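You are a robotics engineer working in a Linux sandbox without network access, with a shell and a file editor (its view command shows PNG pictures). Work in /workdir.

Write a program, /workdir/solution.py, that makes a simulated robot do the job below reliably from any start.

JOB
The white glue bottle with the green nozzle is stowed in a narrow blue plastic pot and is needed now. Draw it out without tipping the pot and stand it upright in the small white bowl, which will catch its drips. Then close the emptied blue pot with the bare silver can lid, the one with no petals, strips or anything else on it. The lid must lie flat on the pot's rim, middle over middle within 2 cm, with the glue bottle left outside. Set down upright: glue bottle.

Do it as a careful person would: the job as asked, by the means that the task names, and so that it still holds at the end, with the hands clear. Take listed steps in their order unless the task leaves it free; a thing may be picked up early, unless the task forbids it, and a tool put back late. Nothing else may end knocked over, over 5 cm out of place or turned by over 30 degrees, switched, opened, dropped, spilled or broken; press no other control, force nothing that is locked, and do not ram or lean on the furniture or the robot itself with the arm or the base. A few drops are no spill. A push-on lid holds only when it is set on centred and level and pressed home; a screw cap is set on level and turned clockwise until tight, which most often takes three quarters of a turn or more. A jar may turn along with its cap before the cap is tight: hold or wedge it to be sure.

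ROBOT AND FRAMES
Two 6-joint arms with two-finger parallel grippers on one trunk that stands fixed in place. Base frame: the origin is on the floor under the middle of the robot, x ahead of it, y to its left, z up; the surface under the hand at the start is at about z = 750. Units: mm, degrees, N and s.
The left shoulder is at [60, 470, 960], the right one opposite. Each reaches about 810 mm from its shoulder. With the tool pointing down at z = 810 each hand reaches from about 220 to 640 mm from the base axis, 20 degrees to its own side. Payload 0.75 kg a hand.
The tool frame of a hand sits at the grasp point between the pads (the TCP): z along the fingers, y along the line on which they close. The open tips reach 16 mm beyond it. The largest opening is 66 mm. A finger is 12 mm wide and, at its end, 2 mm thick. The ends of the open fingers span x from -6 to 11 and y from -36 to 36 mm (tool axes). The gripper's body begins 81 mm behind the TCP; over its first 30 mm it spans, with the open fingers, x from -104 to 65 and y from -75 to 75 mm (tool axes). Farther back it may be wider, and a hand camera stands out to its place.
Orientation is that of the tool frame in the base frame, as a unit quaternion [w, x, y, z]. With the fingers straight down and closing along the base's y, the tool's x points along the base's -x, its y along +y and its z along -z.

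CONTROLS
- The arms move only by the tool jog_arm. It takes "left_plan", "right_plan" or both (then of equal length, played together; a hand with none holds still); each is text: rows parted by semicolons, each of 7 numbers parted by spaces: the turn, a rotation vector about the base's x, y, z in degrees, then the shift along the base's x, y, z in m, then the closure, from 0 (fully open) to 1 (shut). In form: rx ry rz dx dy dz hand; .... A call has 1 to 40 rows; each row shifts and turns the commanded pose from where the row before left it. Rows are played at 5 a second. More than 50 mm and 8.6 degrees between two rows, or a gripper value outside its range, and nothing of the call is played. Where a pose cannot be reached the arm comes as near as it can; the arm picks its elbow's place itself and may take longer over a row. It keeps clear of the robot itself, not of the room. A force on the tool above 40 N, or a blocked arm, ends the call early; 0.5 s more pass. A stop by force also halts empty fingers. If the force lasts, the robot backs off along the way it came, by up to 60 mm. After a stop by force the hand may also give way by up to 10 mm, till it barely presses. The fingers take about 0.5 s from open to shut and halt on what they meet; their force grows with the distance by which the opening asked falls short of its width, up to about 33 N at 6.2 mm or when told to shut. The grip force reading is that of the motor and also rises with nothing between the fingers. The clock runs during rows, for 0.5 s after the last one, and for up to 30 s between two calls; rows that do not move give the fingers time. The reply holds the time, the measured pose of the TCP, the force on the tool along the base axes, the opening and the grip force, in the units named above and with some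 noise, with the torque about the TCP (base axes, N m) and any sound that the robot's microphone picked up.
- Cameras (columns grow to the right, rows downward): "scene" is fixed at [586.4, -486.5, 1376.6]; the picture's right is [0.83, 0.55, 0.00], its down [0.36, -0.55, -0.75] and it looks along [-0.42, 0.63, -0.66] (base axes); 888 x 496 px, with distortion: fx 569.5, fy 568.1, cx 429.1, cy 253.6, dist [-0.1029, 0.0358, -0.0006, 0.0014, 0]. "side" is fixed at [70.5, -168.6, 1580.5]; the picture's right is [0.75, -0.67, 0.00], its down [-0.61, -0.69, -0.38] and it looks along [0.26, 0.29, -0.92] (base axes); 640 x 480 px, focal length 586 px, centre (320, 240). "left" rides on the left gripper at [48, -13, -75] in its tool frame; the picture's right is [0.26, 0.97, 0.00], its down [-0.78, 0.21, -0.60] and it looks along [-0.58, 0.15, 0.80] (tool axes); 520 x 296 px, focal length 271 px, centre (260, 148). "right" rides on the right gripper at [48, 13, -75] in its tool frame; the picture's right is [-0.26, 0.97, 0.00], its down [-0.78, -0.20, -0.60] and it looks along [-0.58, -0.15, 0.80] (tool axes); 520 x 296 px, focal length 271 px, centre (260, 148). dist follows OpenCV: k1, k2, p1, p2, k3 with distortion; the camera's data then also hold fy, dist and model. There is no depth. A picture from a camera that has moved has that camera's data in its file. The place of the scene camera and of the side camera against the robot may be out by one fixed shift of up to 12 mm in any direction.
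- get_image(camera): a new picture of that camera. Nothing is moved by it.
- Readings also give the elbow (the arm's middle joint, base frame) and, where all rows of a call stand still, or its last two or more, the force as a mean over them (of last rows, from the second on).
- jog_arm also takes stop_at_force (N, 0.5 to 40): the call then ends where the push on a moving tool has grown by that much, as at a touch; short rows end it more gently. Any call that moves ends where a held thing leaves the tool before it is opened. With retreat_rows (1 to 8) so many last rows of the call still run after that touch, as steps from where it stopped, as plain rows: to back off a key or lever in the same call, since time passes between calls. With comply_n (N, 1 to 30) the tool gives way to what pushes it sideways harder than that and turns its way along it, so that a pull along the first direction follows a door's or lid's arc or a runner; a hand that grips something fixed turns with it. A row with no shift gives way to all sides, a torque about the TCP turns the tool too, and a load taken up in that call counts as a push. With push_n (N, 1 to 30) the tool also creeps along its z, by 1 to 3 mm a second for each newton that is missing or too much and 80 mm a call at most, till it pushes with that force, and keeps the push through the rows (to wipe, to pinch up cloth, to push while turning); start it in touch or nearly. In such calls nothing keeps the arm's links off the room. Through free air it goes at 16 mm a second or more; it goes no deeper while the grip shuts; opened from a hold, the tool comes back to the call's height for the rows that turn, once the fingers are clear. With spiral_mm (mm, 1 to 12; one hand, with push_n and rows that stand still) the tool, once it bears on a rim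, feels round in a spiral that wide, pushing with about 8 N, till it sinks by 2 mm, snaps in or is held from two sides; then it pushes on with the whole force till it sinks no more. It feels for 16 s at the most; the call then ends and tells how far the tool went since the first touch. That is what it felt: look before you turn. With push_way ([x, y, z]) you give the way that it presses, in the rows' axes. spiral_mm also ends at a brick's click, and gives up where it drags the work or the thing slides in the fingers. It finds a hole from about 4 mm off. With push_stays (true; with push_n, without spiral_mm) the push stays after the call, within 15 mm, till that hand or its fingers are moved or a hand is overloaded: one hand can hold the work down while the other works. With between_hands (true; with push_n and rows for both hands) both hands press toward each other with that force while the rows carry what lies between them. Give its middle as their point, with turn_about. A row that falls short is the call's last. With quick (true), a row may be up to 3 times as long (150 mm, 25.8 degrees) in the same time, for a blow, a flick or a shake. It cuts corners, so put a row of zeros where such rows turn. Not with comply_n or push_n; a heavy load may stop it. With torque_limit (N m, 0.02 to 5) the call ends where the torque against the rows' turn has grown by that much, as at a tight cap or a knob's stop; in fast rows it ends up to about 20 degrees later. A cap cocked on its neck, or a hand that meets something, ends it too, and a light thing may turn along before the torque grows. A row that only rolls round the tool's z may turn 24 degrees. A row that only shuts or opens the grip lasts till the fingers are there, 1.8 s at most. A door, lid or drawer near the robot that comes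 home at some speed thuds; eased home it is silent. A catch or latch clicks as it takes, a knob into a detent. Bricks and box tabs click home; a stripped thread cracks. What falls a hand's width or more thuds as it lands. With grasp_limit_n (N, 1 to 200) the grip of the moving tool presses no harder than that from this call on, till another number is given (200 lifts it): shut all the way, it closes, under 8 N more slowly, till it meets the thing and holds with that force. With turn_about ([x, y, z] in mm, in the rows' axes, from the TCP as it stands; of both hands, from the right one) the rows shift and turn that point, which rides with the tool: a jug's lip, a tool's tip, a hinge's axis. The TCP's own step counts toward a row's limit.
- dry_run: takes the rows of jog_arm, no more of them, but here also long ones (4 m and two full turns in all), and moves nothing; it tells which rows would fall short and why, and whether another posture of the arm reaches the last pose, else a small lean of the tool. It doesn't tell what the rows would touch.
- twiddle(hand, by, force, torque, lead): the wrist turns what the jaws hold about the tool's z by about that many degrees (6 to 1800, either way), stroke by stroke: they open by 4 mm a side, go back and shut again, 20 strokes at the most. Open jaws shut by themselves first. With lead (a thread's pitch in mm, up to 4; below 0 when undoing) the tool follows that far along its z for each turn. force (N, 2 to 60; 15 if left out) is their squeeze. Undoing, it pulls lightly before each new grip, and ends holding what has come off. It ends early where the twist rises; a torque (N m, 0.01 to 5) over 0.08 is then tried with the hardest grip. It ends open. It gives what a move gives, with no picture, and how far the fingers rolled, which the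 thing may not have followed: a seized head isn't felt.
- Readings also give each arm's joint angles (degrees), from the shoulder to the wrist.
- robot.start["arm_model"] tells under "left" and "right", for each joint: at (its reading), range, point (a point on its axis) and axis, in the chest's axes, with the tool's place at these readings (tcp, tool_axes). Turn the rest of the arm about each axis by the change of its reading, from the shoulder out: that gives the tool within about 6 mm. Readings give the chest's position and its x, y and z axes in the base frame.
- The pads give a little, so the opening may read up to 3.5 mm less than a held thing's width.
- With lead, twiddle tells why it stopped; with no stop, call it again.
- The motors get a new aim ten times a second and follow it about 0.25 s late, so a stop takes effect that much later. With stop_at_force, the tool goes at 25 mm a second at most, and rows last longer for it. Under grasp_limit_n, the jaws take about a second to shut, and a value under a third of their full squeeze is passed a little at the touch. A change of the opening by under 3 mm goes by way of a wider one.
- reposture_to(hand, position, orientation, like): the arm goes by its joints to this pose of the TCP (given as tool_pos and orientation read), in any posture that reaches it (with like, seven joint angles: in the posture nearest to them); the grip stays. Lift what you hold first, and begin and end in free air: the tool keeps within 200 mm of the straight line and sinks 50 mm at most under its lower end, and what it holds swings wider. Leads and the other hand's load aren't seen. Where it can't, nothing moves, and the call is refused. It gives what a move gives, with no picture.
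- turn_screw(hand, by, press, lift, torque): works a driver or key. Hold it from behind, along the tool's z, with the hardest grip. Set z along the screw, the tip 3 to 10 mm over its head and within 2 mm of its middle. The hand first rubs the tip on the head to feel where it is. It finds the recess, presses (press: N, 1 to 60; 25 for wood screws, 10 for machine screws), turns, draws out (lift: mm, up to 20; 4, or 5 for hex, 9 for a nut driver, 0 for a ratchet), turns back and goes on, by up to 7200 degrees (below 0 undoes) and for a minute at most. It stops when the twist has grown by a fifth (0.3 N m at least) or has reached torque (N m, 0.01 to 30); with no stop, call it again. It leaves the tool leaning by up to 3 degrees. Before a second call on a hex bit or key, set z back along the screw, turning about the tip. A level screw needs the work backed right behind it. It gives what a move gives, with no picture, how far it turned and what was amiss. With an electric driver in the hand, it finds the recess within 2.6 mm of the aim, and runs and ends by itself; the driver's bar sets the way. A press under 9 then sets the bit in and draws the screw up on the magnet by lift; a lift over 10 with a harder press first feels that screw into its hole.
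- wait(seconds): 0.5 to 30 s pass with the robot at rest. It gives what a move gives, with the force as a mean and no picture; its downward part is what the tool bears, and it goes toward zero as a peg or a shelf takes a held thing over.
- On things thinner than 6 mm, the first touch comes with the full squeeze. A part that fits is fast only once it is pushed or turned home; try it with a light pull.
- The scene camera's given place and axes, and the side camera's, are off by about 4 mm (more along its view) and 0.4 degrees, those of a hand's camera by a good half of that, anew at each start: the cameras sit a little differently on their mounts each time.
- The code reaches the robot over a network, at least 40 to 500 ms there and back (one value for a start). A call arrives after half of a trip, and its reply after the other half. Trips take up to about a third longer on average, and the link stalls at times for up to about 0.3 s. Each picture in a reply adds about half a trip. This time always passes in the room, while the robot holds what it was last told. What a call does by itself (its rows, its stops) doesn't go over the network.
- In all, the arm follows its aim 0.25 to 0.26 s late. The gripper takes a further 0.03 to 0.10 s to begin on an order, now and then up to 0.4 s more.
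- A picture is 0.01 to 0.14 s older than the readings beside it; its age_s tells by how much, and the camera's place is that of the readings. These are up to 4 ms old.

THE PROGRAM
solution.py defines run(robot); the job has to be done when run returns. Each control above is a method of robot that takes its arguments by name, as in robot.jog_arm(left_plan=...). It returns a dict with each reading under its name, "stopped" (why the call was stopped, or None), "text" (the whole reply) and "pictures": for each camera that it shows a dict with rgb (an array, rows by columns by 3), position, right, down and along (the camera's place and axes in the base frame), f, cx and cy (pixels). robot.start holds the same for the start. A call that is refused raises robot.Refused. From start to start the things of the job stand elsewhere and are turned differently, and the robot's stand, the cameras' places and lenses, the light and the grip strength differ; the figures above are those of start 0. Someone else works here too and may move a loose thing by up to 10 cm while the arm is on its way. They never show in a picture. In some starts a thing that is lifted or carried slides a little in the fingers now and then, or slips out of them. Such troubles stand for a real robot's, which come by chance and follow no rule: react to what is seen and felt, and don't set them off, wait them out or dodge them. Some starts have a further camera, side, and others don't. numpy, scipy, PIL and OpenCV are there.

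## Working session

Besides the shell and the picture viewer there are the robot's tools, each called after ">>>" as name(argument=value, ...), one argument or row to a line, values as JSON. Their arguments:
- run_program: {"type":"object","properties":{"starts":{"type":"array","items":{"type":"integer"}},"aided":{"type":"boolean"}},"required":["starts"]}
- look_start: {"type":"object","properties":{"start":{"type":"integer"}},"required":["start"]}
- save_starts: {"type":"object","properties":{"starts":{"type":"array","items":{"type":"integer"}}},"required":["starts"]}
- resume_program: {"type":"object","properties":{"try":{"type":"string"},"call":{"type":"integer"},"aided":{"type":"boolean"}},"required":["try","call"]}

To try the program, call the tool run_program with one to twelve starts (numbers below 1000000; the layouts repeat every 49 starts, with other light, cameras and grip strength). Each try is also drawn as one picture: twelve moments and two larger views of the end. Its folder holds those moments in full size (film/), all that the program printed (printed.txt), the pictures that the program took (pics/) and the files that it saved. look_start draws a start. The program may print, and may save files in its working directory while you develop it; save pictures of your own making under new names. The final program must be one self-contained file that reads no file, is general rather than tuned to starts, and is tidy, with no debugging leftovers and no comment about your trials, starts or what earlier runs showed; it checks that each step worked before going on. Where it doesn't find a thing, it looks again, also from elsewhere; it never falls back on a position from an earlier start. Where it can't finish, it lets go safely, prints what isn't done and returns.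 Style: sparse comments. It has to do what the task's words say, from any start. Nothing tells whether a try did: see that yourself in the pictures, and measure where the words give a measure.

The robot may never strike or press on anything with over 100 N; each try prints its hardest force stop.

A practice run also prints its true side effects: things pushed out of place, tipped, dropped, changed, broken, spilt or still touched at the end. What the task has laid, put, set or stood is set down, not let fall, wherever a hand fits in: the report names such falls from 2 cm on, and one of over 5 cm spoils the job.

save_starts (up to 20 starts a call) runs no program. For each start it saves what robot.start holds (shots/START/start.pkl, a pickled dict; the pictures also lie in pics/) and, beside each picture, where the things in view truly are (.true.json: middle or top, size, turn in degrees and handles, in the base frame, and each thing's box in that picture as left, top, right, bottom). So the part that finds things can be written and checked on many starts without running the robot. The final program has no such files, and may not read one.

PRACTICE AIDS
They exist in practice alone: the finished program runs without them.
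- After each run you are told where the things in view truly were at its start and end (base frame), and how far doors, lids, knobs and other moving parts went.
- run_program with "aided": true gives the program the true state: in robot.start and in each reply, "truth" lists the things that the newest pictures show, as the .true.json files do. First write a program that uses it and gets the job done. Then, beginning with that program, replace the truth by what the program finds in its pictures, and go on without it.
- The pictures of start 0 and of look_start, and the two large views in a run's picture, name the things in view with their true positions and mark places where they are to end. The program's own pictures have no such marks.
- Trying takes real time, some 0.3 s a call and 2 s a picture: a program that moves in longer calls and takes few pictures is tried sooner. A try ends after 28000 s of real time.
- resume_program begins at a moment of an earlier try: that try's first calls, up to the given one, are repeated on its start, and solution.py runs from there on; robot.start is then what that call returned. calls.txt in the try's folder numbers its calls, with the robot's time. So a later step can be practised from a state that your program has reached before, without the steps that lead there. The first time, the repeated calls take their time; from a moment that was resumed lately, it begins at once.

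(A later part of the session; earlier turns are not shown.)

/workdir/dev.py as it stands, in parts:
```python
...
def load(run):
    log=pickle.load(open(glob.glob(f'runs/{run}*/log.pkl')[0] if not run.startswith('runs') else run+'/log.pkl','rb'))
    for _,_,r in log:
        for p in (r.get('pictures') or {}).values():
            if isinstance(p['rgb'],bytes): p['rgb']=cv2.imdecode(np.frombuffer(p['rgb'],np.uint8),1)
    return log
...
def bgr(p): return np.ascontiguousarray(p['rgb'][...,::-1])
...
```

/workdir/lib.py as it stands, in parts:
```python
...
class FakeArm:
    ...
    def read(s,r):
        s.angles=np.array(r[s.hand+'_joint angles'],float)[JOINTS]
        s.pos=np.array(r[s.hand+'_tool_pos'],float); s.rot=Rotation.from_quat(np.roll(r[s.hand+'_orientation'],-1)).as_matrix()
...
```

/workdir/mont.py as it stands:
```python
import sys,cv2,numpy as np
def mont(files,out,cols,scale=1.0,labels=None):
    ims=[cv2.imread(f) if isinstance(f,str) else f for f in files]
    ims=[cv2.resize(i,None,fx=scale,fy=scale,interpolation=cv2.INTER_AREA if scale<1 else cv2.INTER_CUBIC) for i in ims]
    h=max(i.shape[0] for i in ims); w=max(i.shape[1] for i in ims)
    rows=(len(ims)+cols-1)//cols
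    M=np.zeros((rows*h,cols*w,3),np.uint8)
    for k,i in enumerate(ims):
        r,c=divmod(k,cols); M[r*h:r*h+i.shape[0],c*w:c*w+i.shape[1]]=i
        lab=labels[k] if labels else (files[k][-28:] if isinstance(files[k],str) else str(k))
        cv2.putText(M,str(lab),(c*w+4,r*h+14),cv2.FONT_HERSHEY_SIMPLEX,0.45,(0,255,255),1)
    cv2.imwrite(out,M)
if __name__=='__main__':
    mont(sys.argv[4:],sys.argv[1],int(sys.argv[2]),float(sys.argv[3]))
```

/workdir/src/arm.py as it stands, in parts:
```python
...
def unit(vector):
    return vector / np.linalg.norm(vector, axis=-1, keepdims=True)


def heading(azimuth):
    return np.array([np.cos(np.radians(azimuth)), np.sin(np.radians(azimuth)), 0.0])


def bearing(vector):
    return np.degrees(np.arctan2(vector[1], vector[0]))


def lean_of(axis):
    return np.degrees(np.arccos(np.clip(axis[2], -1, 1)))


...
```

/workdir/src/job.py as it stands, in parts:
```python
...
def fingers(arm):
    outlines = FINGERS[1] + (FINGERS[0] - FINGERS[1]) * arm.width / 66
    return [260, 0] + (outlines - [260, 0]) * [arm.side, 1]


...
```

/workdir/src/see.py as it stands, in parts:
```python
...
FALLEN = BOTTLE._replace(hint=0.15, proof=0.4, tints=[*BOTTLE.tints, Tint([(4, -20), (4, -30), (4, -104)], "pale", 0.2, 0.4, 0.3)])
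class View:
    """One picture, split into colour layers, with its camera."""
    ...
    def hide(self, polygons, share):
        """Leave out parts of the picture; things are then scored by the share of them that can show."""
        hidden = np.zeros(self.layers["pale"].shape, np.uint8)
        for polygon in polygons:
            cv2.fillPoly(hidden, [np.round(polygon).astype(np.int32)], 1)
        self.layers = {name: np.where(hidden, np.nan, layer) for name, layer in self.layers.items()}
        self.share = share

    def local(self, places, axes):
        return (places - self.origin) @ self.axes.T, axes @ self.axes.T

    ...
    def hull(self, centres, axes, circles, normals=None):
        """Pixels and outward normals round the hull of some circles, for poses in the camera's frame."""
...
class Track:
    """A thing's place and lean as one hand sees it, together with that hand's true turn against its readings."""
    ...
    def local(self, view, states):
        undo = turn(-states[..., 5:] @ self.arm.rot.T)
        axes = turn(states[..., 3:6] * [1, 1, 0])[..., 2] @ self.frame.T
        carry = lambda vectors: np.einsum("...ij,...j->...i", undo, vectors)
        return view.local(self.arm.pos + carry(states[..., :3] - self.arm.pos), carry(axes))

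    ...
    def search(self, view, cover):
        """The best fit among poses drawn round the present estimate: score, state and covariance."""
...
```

```bash
cd /workdir; cut -c1-170 runs/032_start1006/notes.txt | head -230
```

```text
       TRUE glue bottle [356.0, 60.0, 764.0] tilt 90 yaw -92.0
       TRUE bare can lid [380.0, -160.0, 836.0] tilt 0 yaw -90.0
       TRUE plastic pot [473.0, 37.0, 796.0] tilt 0 yaw -95.0
       TRUE bowl [362.0, -12.0, 769.0] tilt 0 yaw -89.0
       TRUE bead jar [380.0, -160.0, 792.0] tilt 0 yaw -90.0
#6 pose 0.61 [410.   54.2 764. ] [100.   0.   0.]
#6 pose 0.22 [356.9  28.3 764. ] [10.5 99.5  0. ]
#6 pose 0.17 [331.7  52.8 764. ] [-97.8 -20.8   0. ]
#6 survey white bowl [358. -12. 787.] 0.61
#8   see left white bowl 0.76 [362.5 -12.9 794.6   0.    0.   -0.2  -0.   -0.1] way 0
#10   see left white bowl 0.80 [363.5 -12.1 795.    0.    0.    0.   -0.2  -0. ] way 16
#10   miss [-1.   0.5 -1.6]
#13   see left glue bottle 0.30 [425.8  56.3 857.    0.    0.   -0.5  -0.1  -0.4] way 0
#13 pose 0.59 [411.4  55.  764. ] [100.   0.   0.]
#13 pose 0.25 [357.8  29.4 764. ] [10.5 99.5  0. ]
#13 pose 0.17 [332.6  53.3 764. ] [-97.8 -20.8   0. ]
#13   see left glue bottle 0.66 [408.5  55.5 765.9   2.5  -0.4  -0.5  -0.   -0.7] way 0
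#15   see left glue bottle 0.70 [406.5  55.6 767.7   2.6  -0.7  -0.8  -0.1  -1. ] way 1
#17 survey blue pot [470.  32. 842.] 0.33
#17 raising [ 48.7  46.   34.4   3.2 102.6  46.7] [295.7 105.7 873. ] [86.8 48.9 -8.7] -0.9961946980917455
#21   see left glue bottle 0.67 [406.2  56.5 766.9   2.2  -0.8   0.1   0.9  -1. ] way 123
#21   miss [-0.2  0.4 -3.7]
#23   see left glue bottle 0.66 [412.6  59.3 749.5   2.2  -1.    0.3   4.   -1.5] way 44
#23   miss [-7.6 -2.3 14.4]
#25   see left glue bottle 0.59 [413.5  61.1 752.2   2.   -1.3  -0.8   3.7  -2.1] way 17
#25   miss [-0.9 -2.4 -3.7]
#28   see left glue bottle 0.56 [419.2  61.5 746.7   1.9  -1.3  -0.7   6.8  -2.4] way 23
#28   miss [-6.9 -0.3  4.6]
#30   see left glue bottle 0.52 [422.   62.5 743.1   1.9  -1.3  -0.5   8.9  -2.6] way 7
#30   miss [-4.  -0.9  3.3]
#32   see left glue bottle 0.31 [423.   62.3 744.4   2.2  -1.5  -0.7   8.5  -2.2] way 5
#32   miss [-1.6  0.1 -2.2]
#36   see left glue bottle 0.27 [423.7  62.  745.2   1.8  -1.6  -0.3   8.3  -2.7] way 4
#38 TROUBLE the glue bottle was lost from sight
#41   see left white bowl 0.80 [359.  -31.4 798.1  -0.    0.   -0.2   5.4  -1.9] way 0
#43   see left white bowl 0.75 [359.3 -29.  795.5  -0.    0.    0.3   4.9  -1.8] way 20
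#43   miss [-0.1 -2.6 -0.4]
#46   see left glue bottle 0.30 [425.8  45.4 868.6   0.   -0.   -0.7   4.4  -2.4] way 0
#46 pose 0.59 [410.2  55.  798.5] [ 96.6   0.  -25.9]
#46 pose 0.23 [355.4  29.3 764. ] [10.5 99.5  0. ]
#46 pose 0.18 [330.4  54.3 764. ] [-97.8 -20.8   0. ]
#46   see left glue bottle 0.80 [409.6  51.2 793.3   2.3  -4.8   0.6   1.7  -1.8] way 0
#48   see left glue bottle 0.79 [409.5  51.2 790.8   1.8  -5.6   0.5   1.7  -2.2] way 3
#50 survey blue pot [470.  32. 842.] 0.24
#50 raising [ 50.1  44.8  31.9  -0.5 102.9  48.1] [363.7 118.4 873. ] [-13.5 -97.6  17.4] -0.9848077530122078
#54   see left glue bottle 0.26 [407.7  53.2 801.6   1.2  -3.    0.   -2.7   0.1] way 101
#56 TROUBLE the glue bottle was lost from sight
#59   see left white bowl 0.77 [360.2 -17.6 795.5  -0.    0.    0.6   1.2  -2.1] way 0
#61   see left white bowl 0.80 [361.1 -16.9 795.3  -0.    0.    0.9   1.1  -2.2] way 12
#61   miss [ 0.6 -0.9 -1.4]
#64   see left glue bottle 0.32 [425.2  53.8 857.1   0.    0.    0.4   1.1  -2.5] way 0
#66   see left glue bottle 0.37 [435.   61.6 847.2   0.    0.    4.   -1.4  -0.5] way 58
#66 flat [77. 29. 27. 30.]
#70   see left glue bottle 0.23 [442.5  68.  838.8   0.    0.    6.9  -3.9   1.7] way 55
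#70   miss [-6.3 -5.6  9.3]
#72   see left glue bottle 0.34 [444.2  69.4 816.4   0.   -0.    6.6  -3.9   1.5] way 15
#72   miss [-1.7 -1.1 21.1]
#73       TRUE plastic pot [474.0, 36.0, 794.0] tilt 1 yaw -96.0
#76   see left glue bottle 0.23 [444.9  70.  814.1   0.   -0.    7.5  -4.2   0.9] way 9
#76   miss [ 2.2 -3.6 15.5]
#77       TRUE plastic pot [476.0, 35.0, 794.0] tilt 2 yaw -96.0
#79 TROUBLE the left hand can't get where it should
#80       TRUE plastic pot [476.0, 35.0, 796.0] tilt 0 yaw -97.0
#84   see left white bowl 0.75 [380.4  -3.1 798.5   0.   -0.    6.   -3.4  -0.1] way 0
#86   see left white bowl 0.82 [375.7  -6.2 795.8   0.   -0.    4.9  -2.5  -0.9] way 33
#86   miss [3.8 6.3 0.1]
#89   see left glue bottle 0.27 [434.   62.8 871.   -0.   -0.    4.   -2.3  -1.5] way 0
#89 pose 0.57 [413.2  53.7 798.5] [ 96.6   0.  -25.9]
#89 pose 0.19 [345.   56.1 764. ] [ 80.9 -58.8   0. ]
#89   see left glue bottle 0.80 [415.4  57.4 797.8  -0.1  -7.1   2.7  -0.2  -2.3] way 0
#92   see left glue bottle 0.81 [415.2  57.4 796.9   0.2  -7.4   2.7  -0.3  -2.3] way 7
#94 survey blue pot [474.  28. 842.] 0.40
#94 raising [ 49.8  42.9  34.2  -1.8 101.3  49.2] [368.8 121.4 873. ] [83.7 51.9 17.4] -0.9848077530122079
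#99   see left glue bottle 0.18 [403.8  57.1 791.6   0.5  -7.4  -0.8  -2.8  -2.8] way 89
#101 TROUBLE the glue bottle was lost from sight
#104   see left white bowl 0.78 [364.5 -12.  795.   -0.    0.    2.5  -0.3  -2.5] way 0
#106   see left white bowl 0.83 [365.2 -13.3 795.2  -0.    0.    2.4  -0.2  -2.4] way 17
#106   miss [-0.7  2.1 -5.8]
#109   see left glue bottle 0.24 [427.1  56.9 850.4   0.    0.    1.9  -0.1  -2.7] way 0
#109 pose 0.57 [412.1  57.8 764. ] [ 97.8 -20.8   0. ]
#109 pose 0.23 [357.8  27.8 764. ] [10.5 99.5  0. ]
#109 pose 0.18 [332.2  52.6 764. ] [-97.8 -20.8   0. ]
#109   see left glue bottle 0.61 [412.3  57.2 763.9  -4.3  -0.    1.9  -0.7  -2.1] way 0
#111   see left glue bottle 0.62 [409.7  57.9 766.8 -10.   -0.4   0.7  -0.6  -2. ] way 4
#113 survey blue pot [474.  28. 842.] 0.30
#113 raising [52.6 34.1 56.3 -8.1 83.  51. ] [298.7 106.8 873. ] [85.3 49.2 17.4] -0.9848077530122079
#117   see left glue bottle 0.20 [407.3  58.1 767.9 -10.6  -0.5   0.8  -0.8  -1.2] way 122
#119 TROUBLE the glue bottle was lost from sight
#122   see left white bowl 0.77 [360.8 -11.7 795.6  -0.    0.    0.7  -0.7  -2. ] way 0
#124   see left white bowl 0.85 [361.8 -11.7 795.4   0.    0.    0.9  -0.6  -2.1] way 10
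#124   miss [-1.1 -0.3 -0.2]
#127   see left glue bottle 0.27 [426.3  58.3 878.   -0.    0.    0.3  -0.6  -2.5] way 0
#127 pose 0.56 [412.4  55.3 798.5] [ 96.6   0.  -25.9]
#127 pose 0.25 [358.5  29.6 764. ] [10.5 99.5  0. ]
#127 pose 0.18 [332.7  53.4 764. ] [-97.8 -20.8   0. ]
#127   see left glue bottle 0.80 [411.   56.2 796.    1.1  -6.4   1.1   0.1  -2.1] way 0
#129   see left glue bottle 0.82 [411.1  56.1 795.9   1.2  -6.5   1.    0.1  -2.1] way 3
#131 survey blue pot [474.  28. 842.] 0.18
#131 raising [ 49.9  43.1  34.2  -1.1 101.8  48.5] [365. 122. 873.] [84.6 50.5 17.4] -0.9848077530122078
#135   see left glue bottle 0.18 [403.1  56.8 785.4   1.   -7.5  -0.4  -1.4  -1.9] way 93
#137 TROUBLE the glue bottle was lost from sight
#140   see left white bowl 0.79 [361.1 -13.7 795.8  -0.    0.    0.9  -0.   -2.1] way 0
#142   see left white bowl 0.80 [362.  -13.5 795.9  -0.    0.    1.1  -0.   -2.2] way 10
#142   miss [-0.1 -0.2  0.5]
#145   see left glue bottle 0.27 [426.6  55.9 867.6   0.   -0.    0.4  -0.1  -2.7] way 0
#145 pose 0.55 [412.2  54.8 798.5] [ 96.6   0.  -25.9]
#145 pose 0.23 [358.4  29.7 764. ] [10.5 99.5  0. ]
#145 pose 0.17 [332.5  53.3 764. ] [-97.8 -20.8   0. ]
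#145   see left glue bottle 0.81 [411.   55.4 797.    1.3  -6.5   1.1   0.4  -2.3] way 0
#147   see left glue bottle 0.83 [410.9  55.4 796.4   1.4  -6.9   1.2   0.4  -2.3] way 1
#149 survey blue pot [474.  28. 842.] 0.26
#149 raising [ 50.1  42.9  34.4  -1.4 101.5  48.4] [364.7 121.7 873. ] [84.8 50.2 17.4] -0.9848077530122079
#153   see left glue bottle 0.20 [402.9  56.4 786.5   1.2  -7.8  -0.3  -1.5  -1.8] way 91
#155 TROUBLE the glue bottle was lost from sight
#158   see left white bowl 0.75 [361.2 -14.1 795.5  -0.    0.    1.1   0.2  -2.4] way 0
#160   see left white bowl 0.84 [361.8 -14.7 795.2   0.    0.    1.2   0.4  -2.3] way 10
#160   miss [-0.7  0.3  0.3]
#163   see left glue bottle 0.24 [424.8  55.  849.7   0.    0.    0.8   0.4  -2.6] way 0
#163 pose 0.56 [411.7  54.6 798.5] [ 96.6   0.  -25.9]
#163 pose 0.23 [357.4  28.1 764. ] [10.5 99.5  0. ]
#163 pose 0.16 [332.2  52.6 764. ] [-97.8 -20.8   0. ]
#163   see left glue bottle 0.79 [410.6  54.7 796.3   0.8  -6.7   1.2   0.4  -2.5] way 0
#165   see left glue bottle 0.82 [410.6  54.8 796.    0.8  -6.7   1.2   0.5  -2.6] way 3
#167 survey blue pot [474.  28. 842.] 0.29
#167 raising [ 50.1  43.1  34.1  -1.3 101.7  49. ] [364.4 120.  873. ] [84.2 51.  17.4] -0.9848077530122078
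#171   see left glue bottle 0.20 [402.6  55.9 786.    0.5  -7.7  -0.   -1.4  -2.4] way 92
#173 TROUBLE the glue bottle was lost from sight
#176   see left white bowl 0.79 [361.  -14.7 795.3  -0.    0.    1.1   0.3  -2.7] way 0
#178   see left white bowl 0.82 [361.6 -14.4 795.1  -0.    0.    1.3   0.2  -2.6] way 11
#178   miss [-1.3 -0.9 -0.8]
#181   see left glue bottle 0.24 [425.5  54.9 867.1  -0.   -0.    0.6   0.1  -3.1] way 0
#181 pose 0.59 [411.5  54.8 798.5] [ 96.6   0.  -25.9]
#181 pose 0.26 [358.   29.3 764. ] [10.5 99.5  0. ]
#181 pose 0.20 [332.5  52.9 764. ] [-97.8 -20.8   0. ]
#181   see left glue bottle 0.82 [410.4  55.  796.9   0.6  -6.4   1.3   0.3  -2.7] way 0
#183   see left glue bottle 0.81 [410.4  55.1 796.3   0.5  -6.7   1.3   0.3  -2.9] way 6
#185 survey blue pot [474.  28. 842.] 0.34
#185 raising [ 50.1  43.1  34.1  -1.3 101.8  49.3] [364.2 119.8 873. ] [84.  51.4 17.4] -0.9848077530122078
#189   see left glue bottle 0.19 [402.1  55.9 788.7   0.4  -7.3  -0.4  -1.7  -2.2] way 91
#191 TROUBLE the glue bottle was lost from sight
#194   see left white bowl 0.76 [360.7 -14.1 795.3  -0.    0.    1.3   0.1  -3. ] way 0
#196   see left white bowl 0.82 [361.3 -14.4 795.4  -0.    0.    1.4   0.2  -3. ] way 9
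#196   miss [-1.1 -0.3  0.5]
#199   see left glue bottle 0.28 [425.8  54.7 869.7  -0.   -0.    0.7   0.1  -3.4] way 0
#199 pose 0.59 [411.8  54.4 798.5] [ 96.6   0.  -25.9]
#199 pose 0.24 [358.3  28.7 764. ] [10.5 99.5  0. ]
#199 pose 0.19 [332.6  53.1 764. ] [-97.8 -20.8   0. ]
#199   see left glue bottle 0.82 [410.5  54.7 797.1   0.1  -6.6   1.5   0.5  -2.9] way 0
#201   see left glue bottle 0.84 [410.6  54.7 796.2   0.2  -6.6   1.4   0.4  -2.9] way 3
#203 survey blue pot [474.  28. 842.] 0.35
#203 raising [ 50.1  43.3  33.7  -1.2 102.   49.6] [364.4 118.7 873. ] [83.7 51.9 17.4] -0.9848077530122079
#207   see left glue bottle 0.19 [402.6  55.7 787.4   0.   -7.3  -0.1  -1.6  -2.8] way 90
#209 TROUBLE the glue bottle was lost from sight
#212   see left white bowl 0.79 [361.  -14.4 794.2   0.    0.    1.4   0.3  -2.9] way 0
#214   see left white bowl 0.79 [361.2 -14.8 795.6   0.    0.    1.3   0.3  -2.8] way 11
#214   miss [ 0.7  1.1 -0.6]
#217   see left glue bottle 0.26 [423.8  55.2 849.5   0.    0.    0.9   0.4  -3.1] way 0
#217 pose 0.58 [411.5  54.7 798.5] [ 96.6   0.  -25.9]
#217 pose 0.25 [357.9  28.8 764. ] [10.5 99.5  0. ]
#217 pose 0.19 [332.5  53.  764. ] [-97.8 -20.8   0. ]
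#217   see left glue bottle 0.80 [410.3  54.9 795.7   0.8  -6.6   1.4   0.4  -2.9] way 0
#219   see left glue bottle 0.81 [410.2  54.9 795.7   0.7  -7.1   1.4   0.4  -2.9] way 3
#221 survey blue pot [474.  28. 842.] 0.17
#221 raising [ 50.3  42.6  35.2  -1.6 100.9  49.2] [363.9 119.9 873. ] [84.2 51.2 17.4] -0.9848077530122079
#225   see left glue bottle 0.19 [402.7  55.7 785.3   0.5  -8.1   0.   -1.1  -2.5] way 91
#227 TROUBLE the glue bottle was lost from sight
#230   see left white bowl 0.78 [360.8 -15.  795.8   0.    0.    1.3   0.2  -2.9] way 0
#232   see left white bowl 0.81 [361.8 -14.8 795.9  -0.    0.    1.5   0.3  -3. ] way 8
#232   miss [-1.3  0.1  1.5]
#235   see left glue bottle 0.31 [426.2  54.8 869.7  -0.   -0.    0.9   0.2  -3.4] way 0
#235 pose 0.60 [412.1  54.5 798.5] [ 96.6   0.  -25.9]
#235 pose 0.24 [357.7  28.9 764. ] [10.5 99.5  0. ]
#235 pose 0.18 [332.5  53.2 764. ] [-97.8 -20.8   0. ]
#235   see left glue bottle 0.82 [410.9  54.7 796.5   0.8  -6.6   1.6   0.4  -3. ] way 0
#237   see left glue bottle 0.83 [410.8  54.7 795.7   0.6  -6.9   1.6   0.4  -3.1] way 3
#239 survey blue pot [474.  28. 842.] 0.24
#239 raising [ 50.2  43.   34.4  -1.5 101.4  49.2] [364.5 119.6 873. ] [84.1 51.2 17.4] -0.9848077530122079
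#243   see left glue bottle 0.19 [402.8  55.5 786.2   0.5  -7.8   0.   -1.4  -2.3] way 90
#245 TROUBLE the glue bottle was lost from sight
```

View /workdir/runs/032_start1006/film.png

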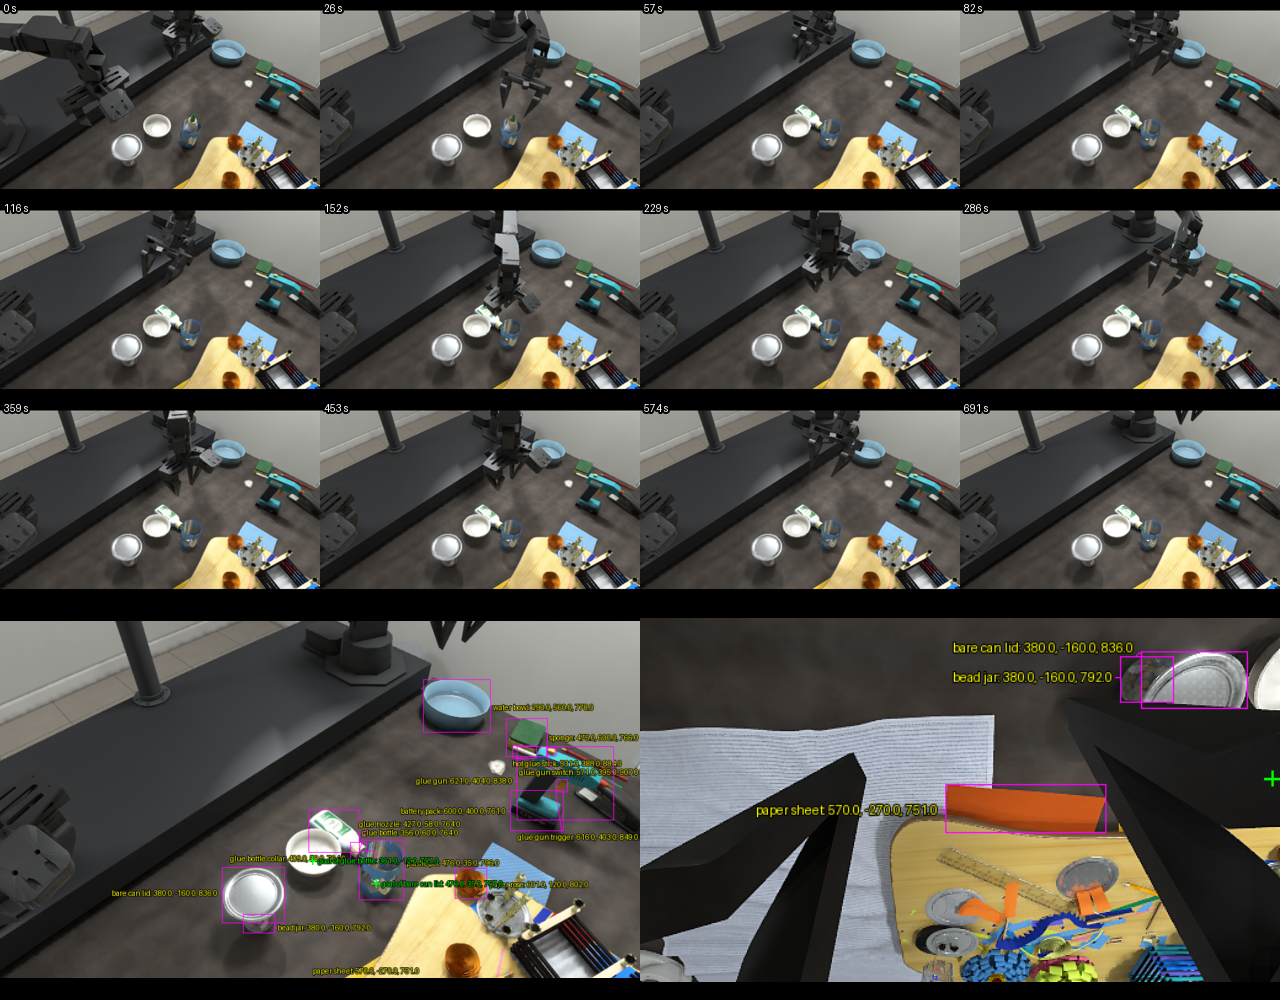

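```bash
cd /workdir; cat fits.py; python fits.py 3 1 032_start1006:13,15,21,23,28,46
```

```text
"""python fits.py out cols scale run:idx ... overlays the logged fits"""
from lib import *
import sys
TH={t.name:t for t in (BOTTLE,BOWL,LID,POT)}
def fit_im(log,i,k=2):
    rd=next(r for n,_,r in log[i::-1] if 'left_tool_pos' in r);cam=log[i][1]['camera'];p=log[i][2]['pictures'][cam]
    im=cv2.resize(bgr(p),None,fx=k,fy=k,interpolation=cv2.INTER_CUBIC);lab=''
    for name,state,score in log[i][2].get('fits',[]):
        arm=FakeArm(cam);arm.read(rd);v=View(p);tr=Track(arm,TH[name],state[:3],1);c,a=tr.local(v,state)
        for o in tr.thing.outlines:
            for q in v.hull(c,a,o.circles)[0]:
                if np.isfinite(q).all() and np.abs(q).max()<2000: cv2.circle(im,tuple(np.round((q+.5)*k-.5).astype(int)),2,(0,0,255),-1)
        lab+=f' {name.split()[-1]} {score:.2f}'
    return im,lab
if __name__=='__main__':
    ims=[];labs=[];logs={}
    for a in sys.argv[3:]:
        run,idx=a.split(':');log=logs.setdefault(run,None) or load('runs/'+run);logs[run]=log
        for i in idx.split(','):
            im,lab=fit_im(log,int(i));ims.append(im);labs.append(run.split('start')[-1]+'#'+i+lab)
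    mont(ims,'v/a.png',int(sys.argv[1]),float(sys.argv[2]),labs)
```

View /workdir/v/a.png

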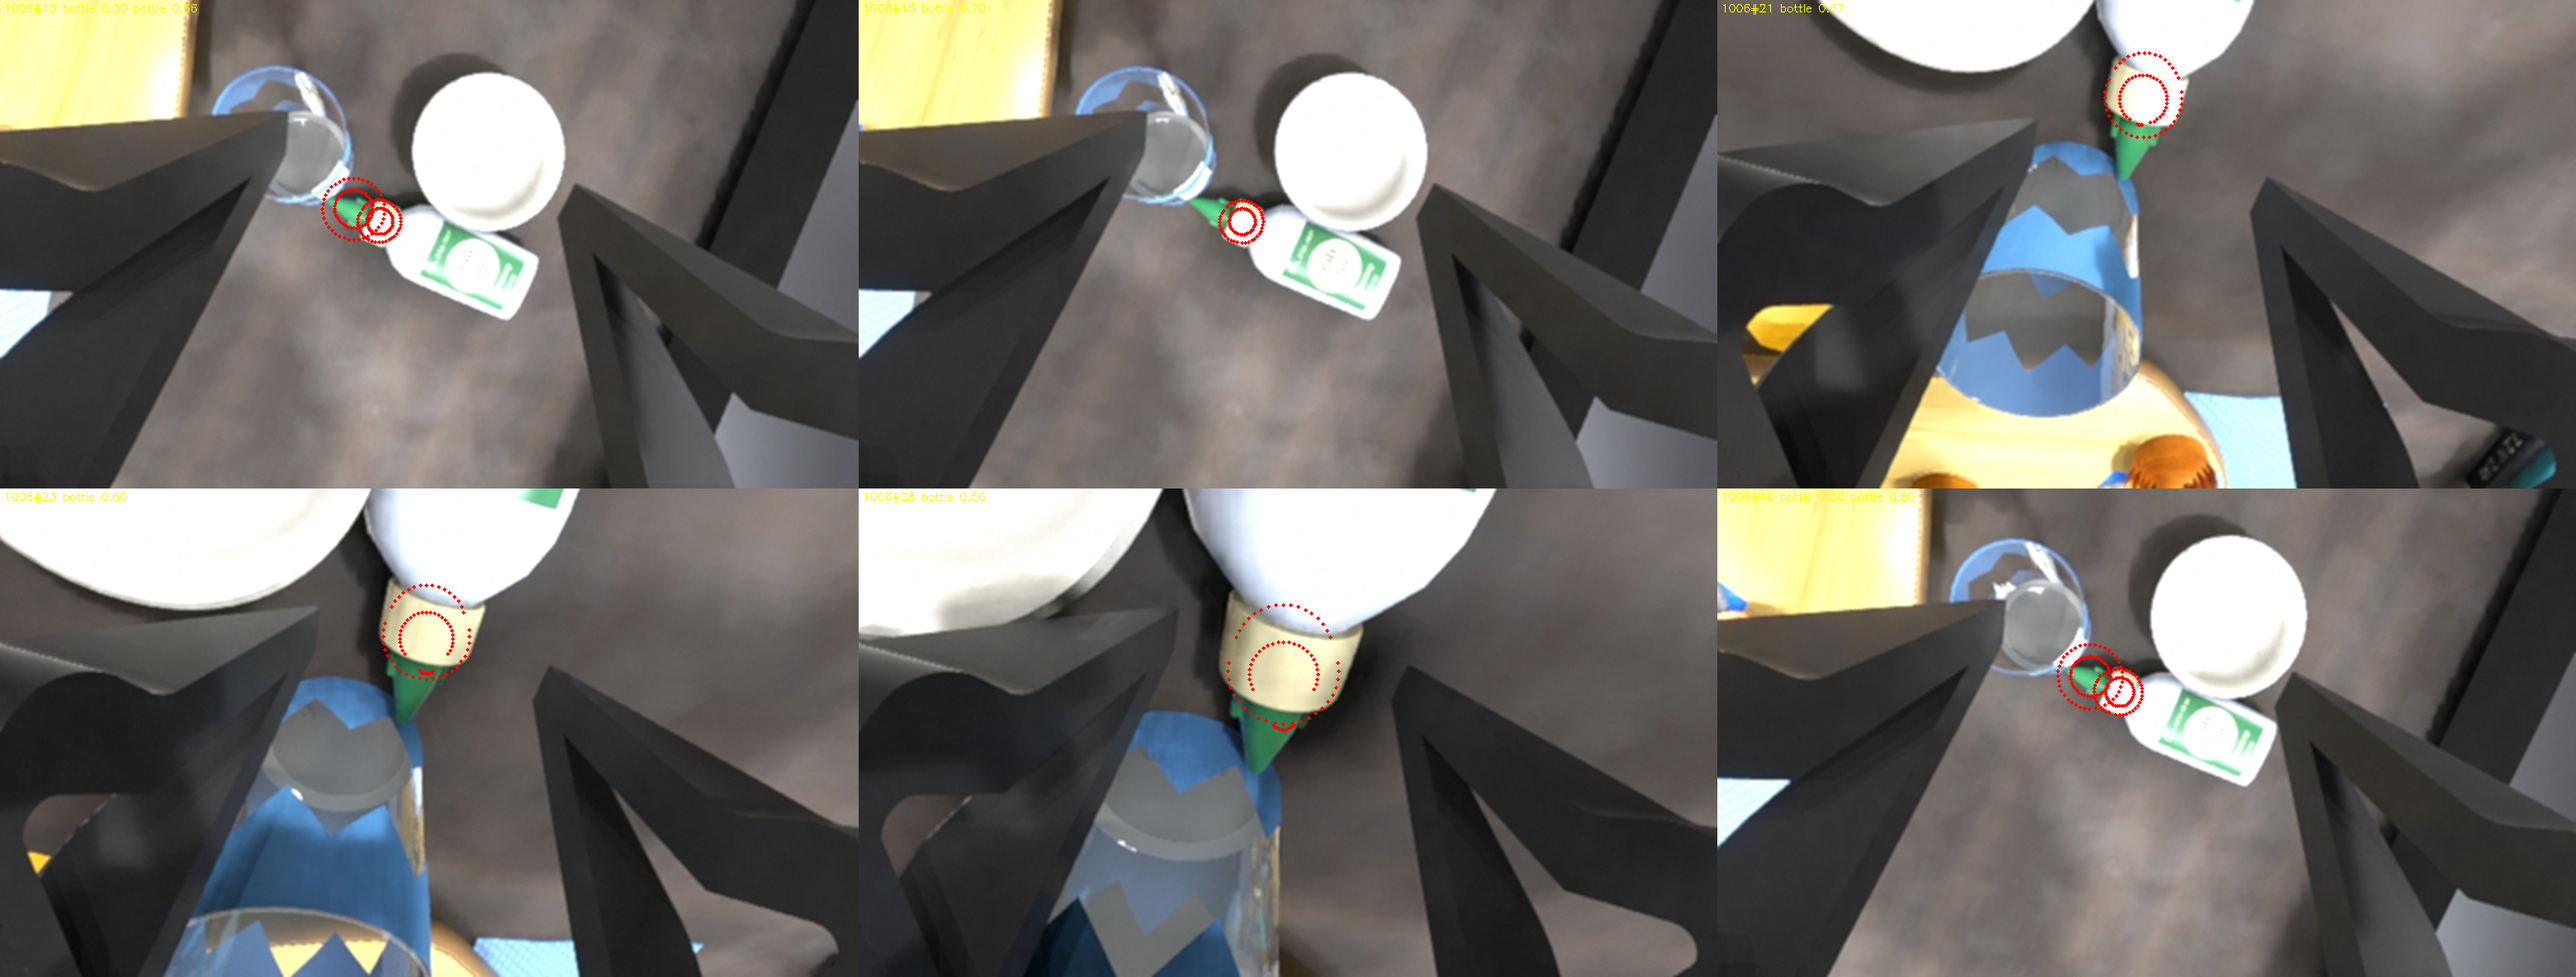

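```bash
cd /workdir; cat lib.py; cat > t_lie.py <<'EOF'
from lib import *
import sys
log=load('runs/032_start1006')
for t in log[0][2]['truth']:
    if 'glue b' in t['name'] or 'nozzle' in t['name']: print(t)
ims=[];labs=[]
for i in (13,21,23,28,30,46):
    rd=next(r for n,_,r in log[i::-1] if 'left_tool_pos' in r);p=log[i][2]['pictures']['left']
    arm=FakeArm('left');arm.read(rd);v=View(p);v.hide(fingers(arm),0.6)
    tr=Track(arm,FALLEN,np.array([409,58,764.]),[.3,.3,.3],[.5,.5],heading(-2.2));sc,st,cv=tr.search(v,tr.cover);c,a=tr.local(v,st);print(i,'%.2f'%sc,st)
    k=6;im=cv2.resize(bgr(p),None,fx=k,fy=k,interpolation=cv2.INTER_CUBIC)
    for o in tr.thing.outlines:
        P=v.hull(c,a,o.circles)[0]
        for q in P: cv2.circle(im,tuple(np.round((q+.5)*k-.5).astype(int)),3,(0,0,255),-1)
    m=(P.mean(0)*k).astype(int);r=350 if i in(23,28,30) else 200
    im=cv2.copyMakeBorder(im,r,r,r,r,0)[m[1]:m[1]+2*r,m[0]:m[0]+2*r];ims.append(cv2.resize(im,(450,450)));labs.append(str(i))
mont(ims,'v/a.png',3,1,labs)
EOF
python t_lie.py
```

```text
import os
from dev import *
exec(''.join(x for f in ('arm','see') for x in open(f'src/{f}.py') if '#D' not in x or 'self.score' in x))
NAMES={'glue bottle':'glue bottle collar','white bowl':'bowl','bare can lid':'bare can lid','blue pot':'plastic pot'}
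class FakeArm:
    def __init__(s,hand): s.hand=hand; s.skew=np.zeros(3); s.skew_doubt=3.0; s.skew_posture=np.zeros(6)
    skew_drift=Arm.skew_drift
    @property
    def true_axes(s): return s.rot@turn(s.skew)
    def read(s,r):
        s.angles=np.array(r[s.hand+'_joint angles'],float)[JOINTS]
        s.pos=np.array(r[s.hand+'_tool_pos'],float); s.rot=Rotation.from_quat(np.roll(r[s.hand+'_orientation'],-1)).as_matrix()
def overlay(p,v,tr,state=None,col=(0,0,255),k=2):
    im=cv2.resize(bgr(p),None,fx=k,fy=k,interpolation=cv2.INTER_CUBIC)
    c,a=tr.local(v,tr.state if state is None else state)
    for o in tr.thing.outlines:
        for q in v.hull(c,a,o.circles)[0]:
            if np.isfinite(q).all() and np.abs(q).max()<2000: cv2.circle(im,tuple(np.round((q+.5)*k-.5).astype(int)),1,col,-1)
    return im
_src=open('src/job.py').read()
exec(_src[_src.index('# Pixels of the left'):_src.index('def facing')]);exec(_src[_src.index('def fingers'):_src.index('def clearance')])
{'name': 'glue bottle', 'centre': [356.0, 60.0, 764.0], 'size': [54.0, 28.0, 116.0], 'yaw': -92.0, 'tilt': 90, 'foot_top_z': [748.0, 779.0]}
{'name': 'glue bottle collar', 'centre': [409.0, 58.0, 764.0], 'size': [28.0, 28.0, 17.0], 'yaw': -92.0, 'tilt': 90, 'foot_top_z': [749.0, 778.0]}
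{'name': 'glue nozzle', 'centre': [427.0, 58.0, 764.0], 'handles': [[425.0, 58.0, 764.0]], 'moves': 'turns', 'axis': [1.0, -0.03, 0.0], 'pivot': [417.0, 58.0, 764.0], 'now': 180.0, 'shut_open': [0.0, 180.0]}Traceback (most recent call last):
  File "/workdir/t_lie.py", line 9, in <module>
    arm=FakeArm('left');arm.read(rd);v=View(p);v.hide(fingers(arm),0.6)
                                                      ~~~~~~~^^^^^
  File "<string>", line 2, in fingers
AttributeError: 'FakeArm' object has no attribute 'width'
```

```bash
cd /workdir; sed -i "s/    def read(s,r):/    def read(s,r):\n        s.width=r[s.hand+'_width']; s.side=1 if s.hand=='left' else -1/" lib.py; python t_lie.py | tail -6
```

```text
13 0.64 [409.   58.  764.    0.   -0.1   0.3  -0.6  -1.5]
21 0.65 [409.   58.  764.    0.   -0.1  -0.9  -0.1  -0.7]
23 0.53 [409.   58.  764.    0.   -0.1   0.3   0.9  -0.8]
28 0.00 [409.4  58.2 764.3   0.    0.1   3.4   3.2  -0.8]
30 0.00 [409.7  58.5 764.5  -0.2   0.    6.8   2.1  -1.3]
46 0.65 [409.   58.  764.    0.   -0.1   0.1  -0.4  -0.5]
```

View /workdir/v/a.png

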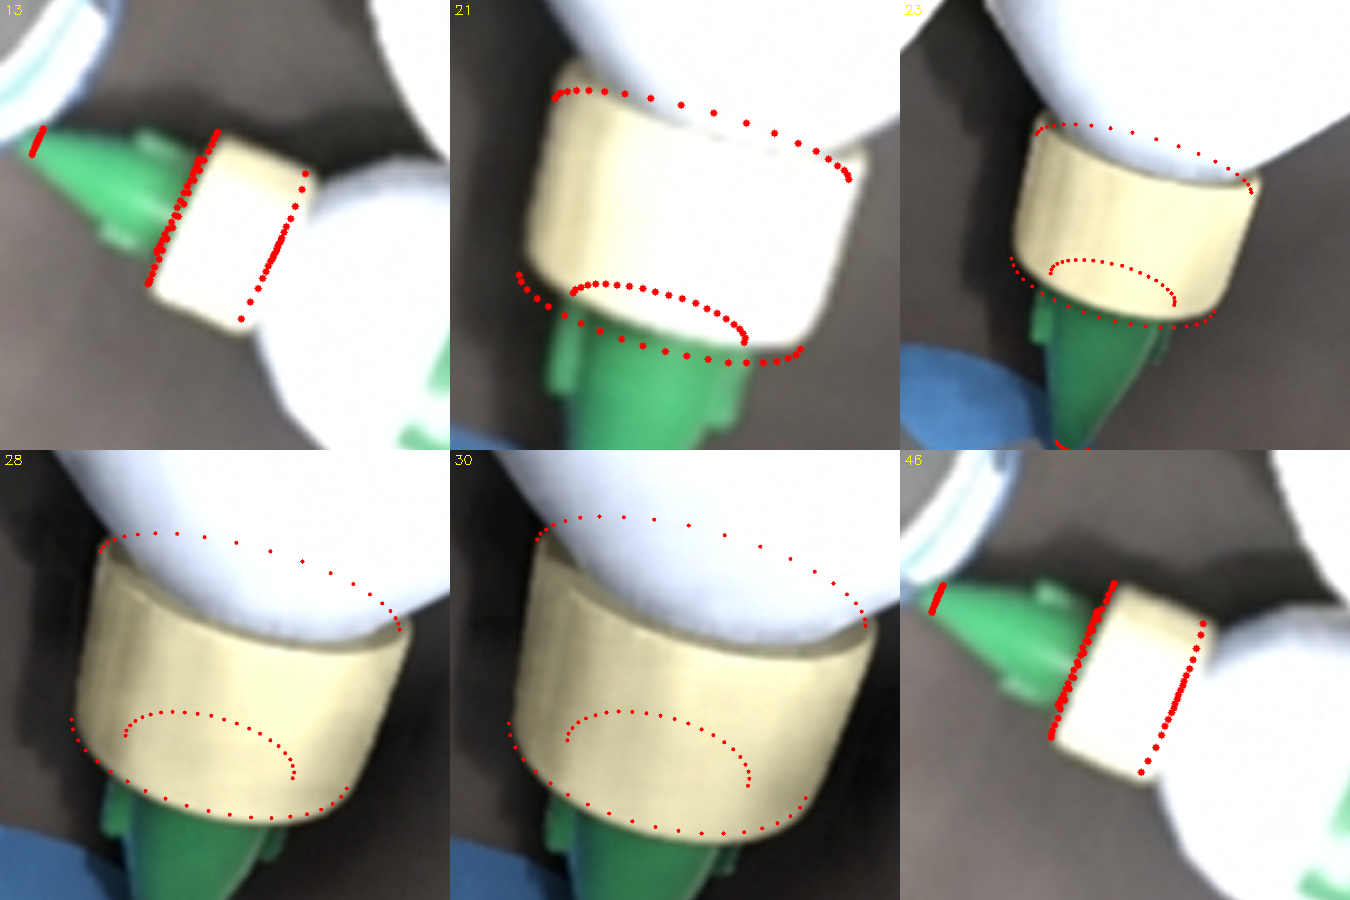

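```bash
cd /workdir; df -h . | tail -1; cat > mk_lie.py <<'EOF'
from lib import *
import glob,pickle
lie=[];stand=[]
for run in sorted(glob.glob('runs/0[123]*')):
    if not os.path.exists(run+'/log.pkl'): continue
    try: log=load(run)
    except Exception: continue
    T={};rd=None;nl=ns=0
    for i,(n,k,r) in enumerate(log):
        for t in r.get('truth') or []: T[t['name']]=t
        if 'left_tool_pos' in r: rd={k:v for k,v in r.items() if k not in('pictures','truth','text')}
        if n!='get_image' or 'glue bottle collar' not in T or 'glue bottle' not in T: continue
        cam=k['camera'];names=[t['name'] for t in r.get('truth') or []]
        if 'glue bottle' not in names or 'glue bottle collar' not in names: continue
        c=np.array(T['glue bottle collar']['centre']);ax=unit(c-T['glue bottle']['centre']);held=rd['left_gripper_force']>5
        rec=dict(run=run[5:],i=i,cam=cam,p=r['pictures'][cam],rd=rd,c=c,ax=ax,T=dict(T),fits=r.get('fits',[]))
        if held: continue
        if T['glue bottle']['tilt']>25: lie.append(rec);nl+=1
        elif cam=='left' and abs(rd['left_tool_pos'][2]-985)<15 and any(f[0]=='glue bottle' for f in rec['fits']) and run>'runs/022': stand.append(rec);ns+=1
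    if nl: print(run,nl,lie[-1]['c'],'az %.0f lean %.0f'%(bearing(lie[-1]['ax']),lean_of(lie[-1]['ax'])))
print(len(lie),len(stand));pickle.dump((lie,stand),open('lie.pkl','wb'))
EOF
grep -n "def load" -A8 dev.py; time python mk_lie.py
```

```text
/dev/vda        252G  4.9G   77G   7% /
4:def load(run):
5-    log=pickle.load(open(glob.glob(f'runs/{run}*/log.pkl')[0] if not run.startswith('runs') else run+'/log.pkl','rb'))
6-    for _,_,r in log:
7-        for p in (r.get('pictures') or {}).values():
8-            if isinstance(p['rgb'],bytes): p['rgb']=cv2.imdecode(np.frombuffer(p['rgb'],np.uint8),1)
9-    return log
10-def shots(log):
11-    """(index, camera, picture, last readings, truth)"""
12-    rd=log[0][2];T={}
runs/012_start3 98 [610. 208. 764.] az 69 lean 90
runs/012_start4 119 [562. 137. 777.] az 84 lean 89
runs/015_start22 10 [ 315. -101.  764.] az -109 lean 90
runs/015_start3 13 [426. 165. 764.] az 12 lean 93
runs/017_start24 24 [306. -59. 764.] az -95 lean 93
runs/022_start28 50 [309. -83. 764.] az -171 lean 90
runs/022_start29 67 [418. 152. 764.] az -110 lean 90
runs/023_start32 77 [463. -67. 764.] az -62 lean 90
runs/023_start33 118 [322.  31. 764.] az -151 lean 90
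runs/025_start44 7 [439. -67. 777.] az -70 lean 89
runs/025_start47 19 [279.  80. 764.] az -126 lean 90
runs/032_start1006 80 [409.  58. 764.] az -2 lean 90
682 136
real	0m52.034s
user	0m42.115s
sys	0m4.835s
```

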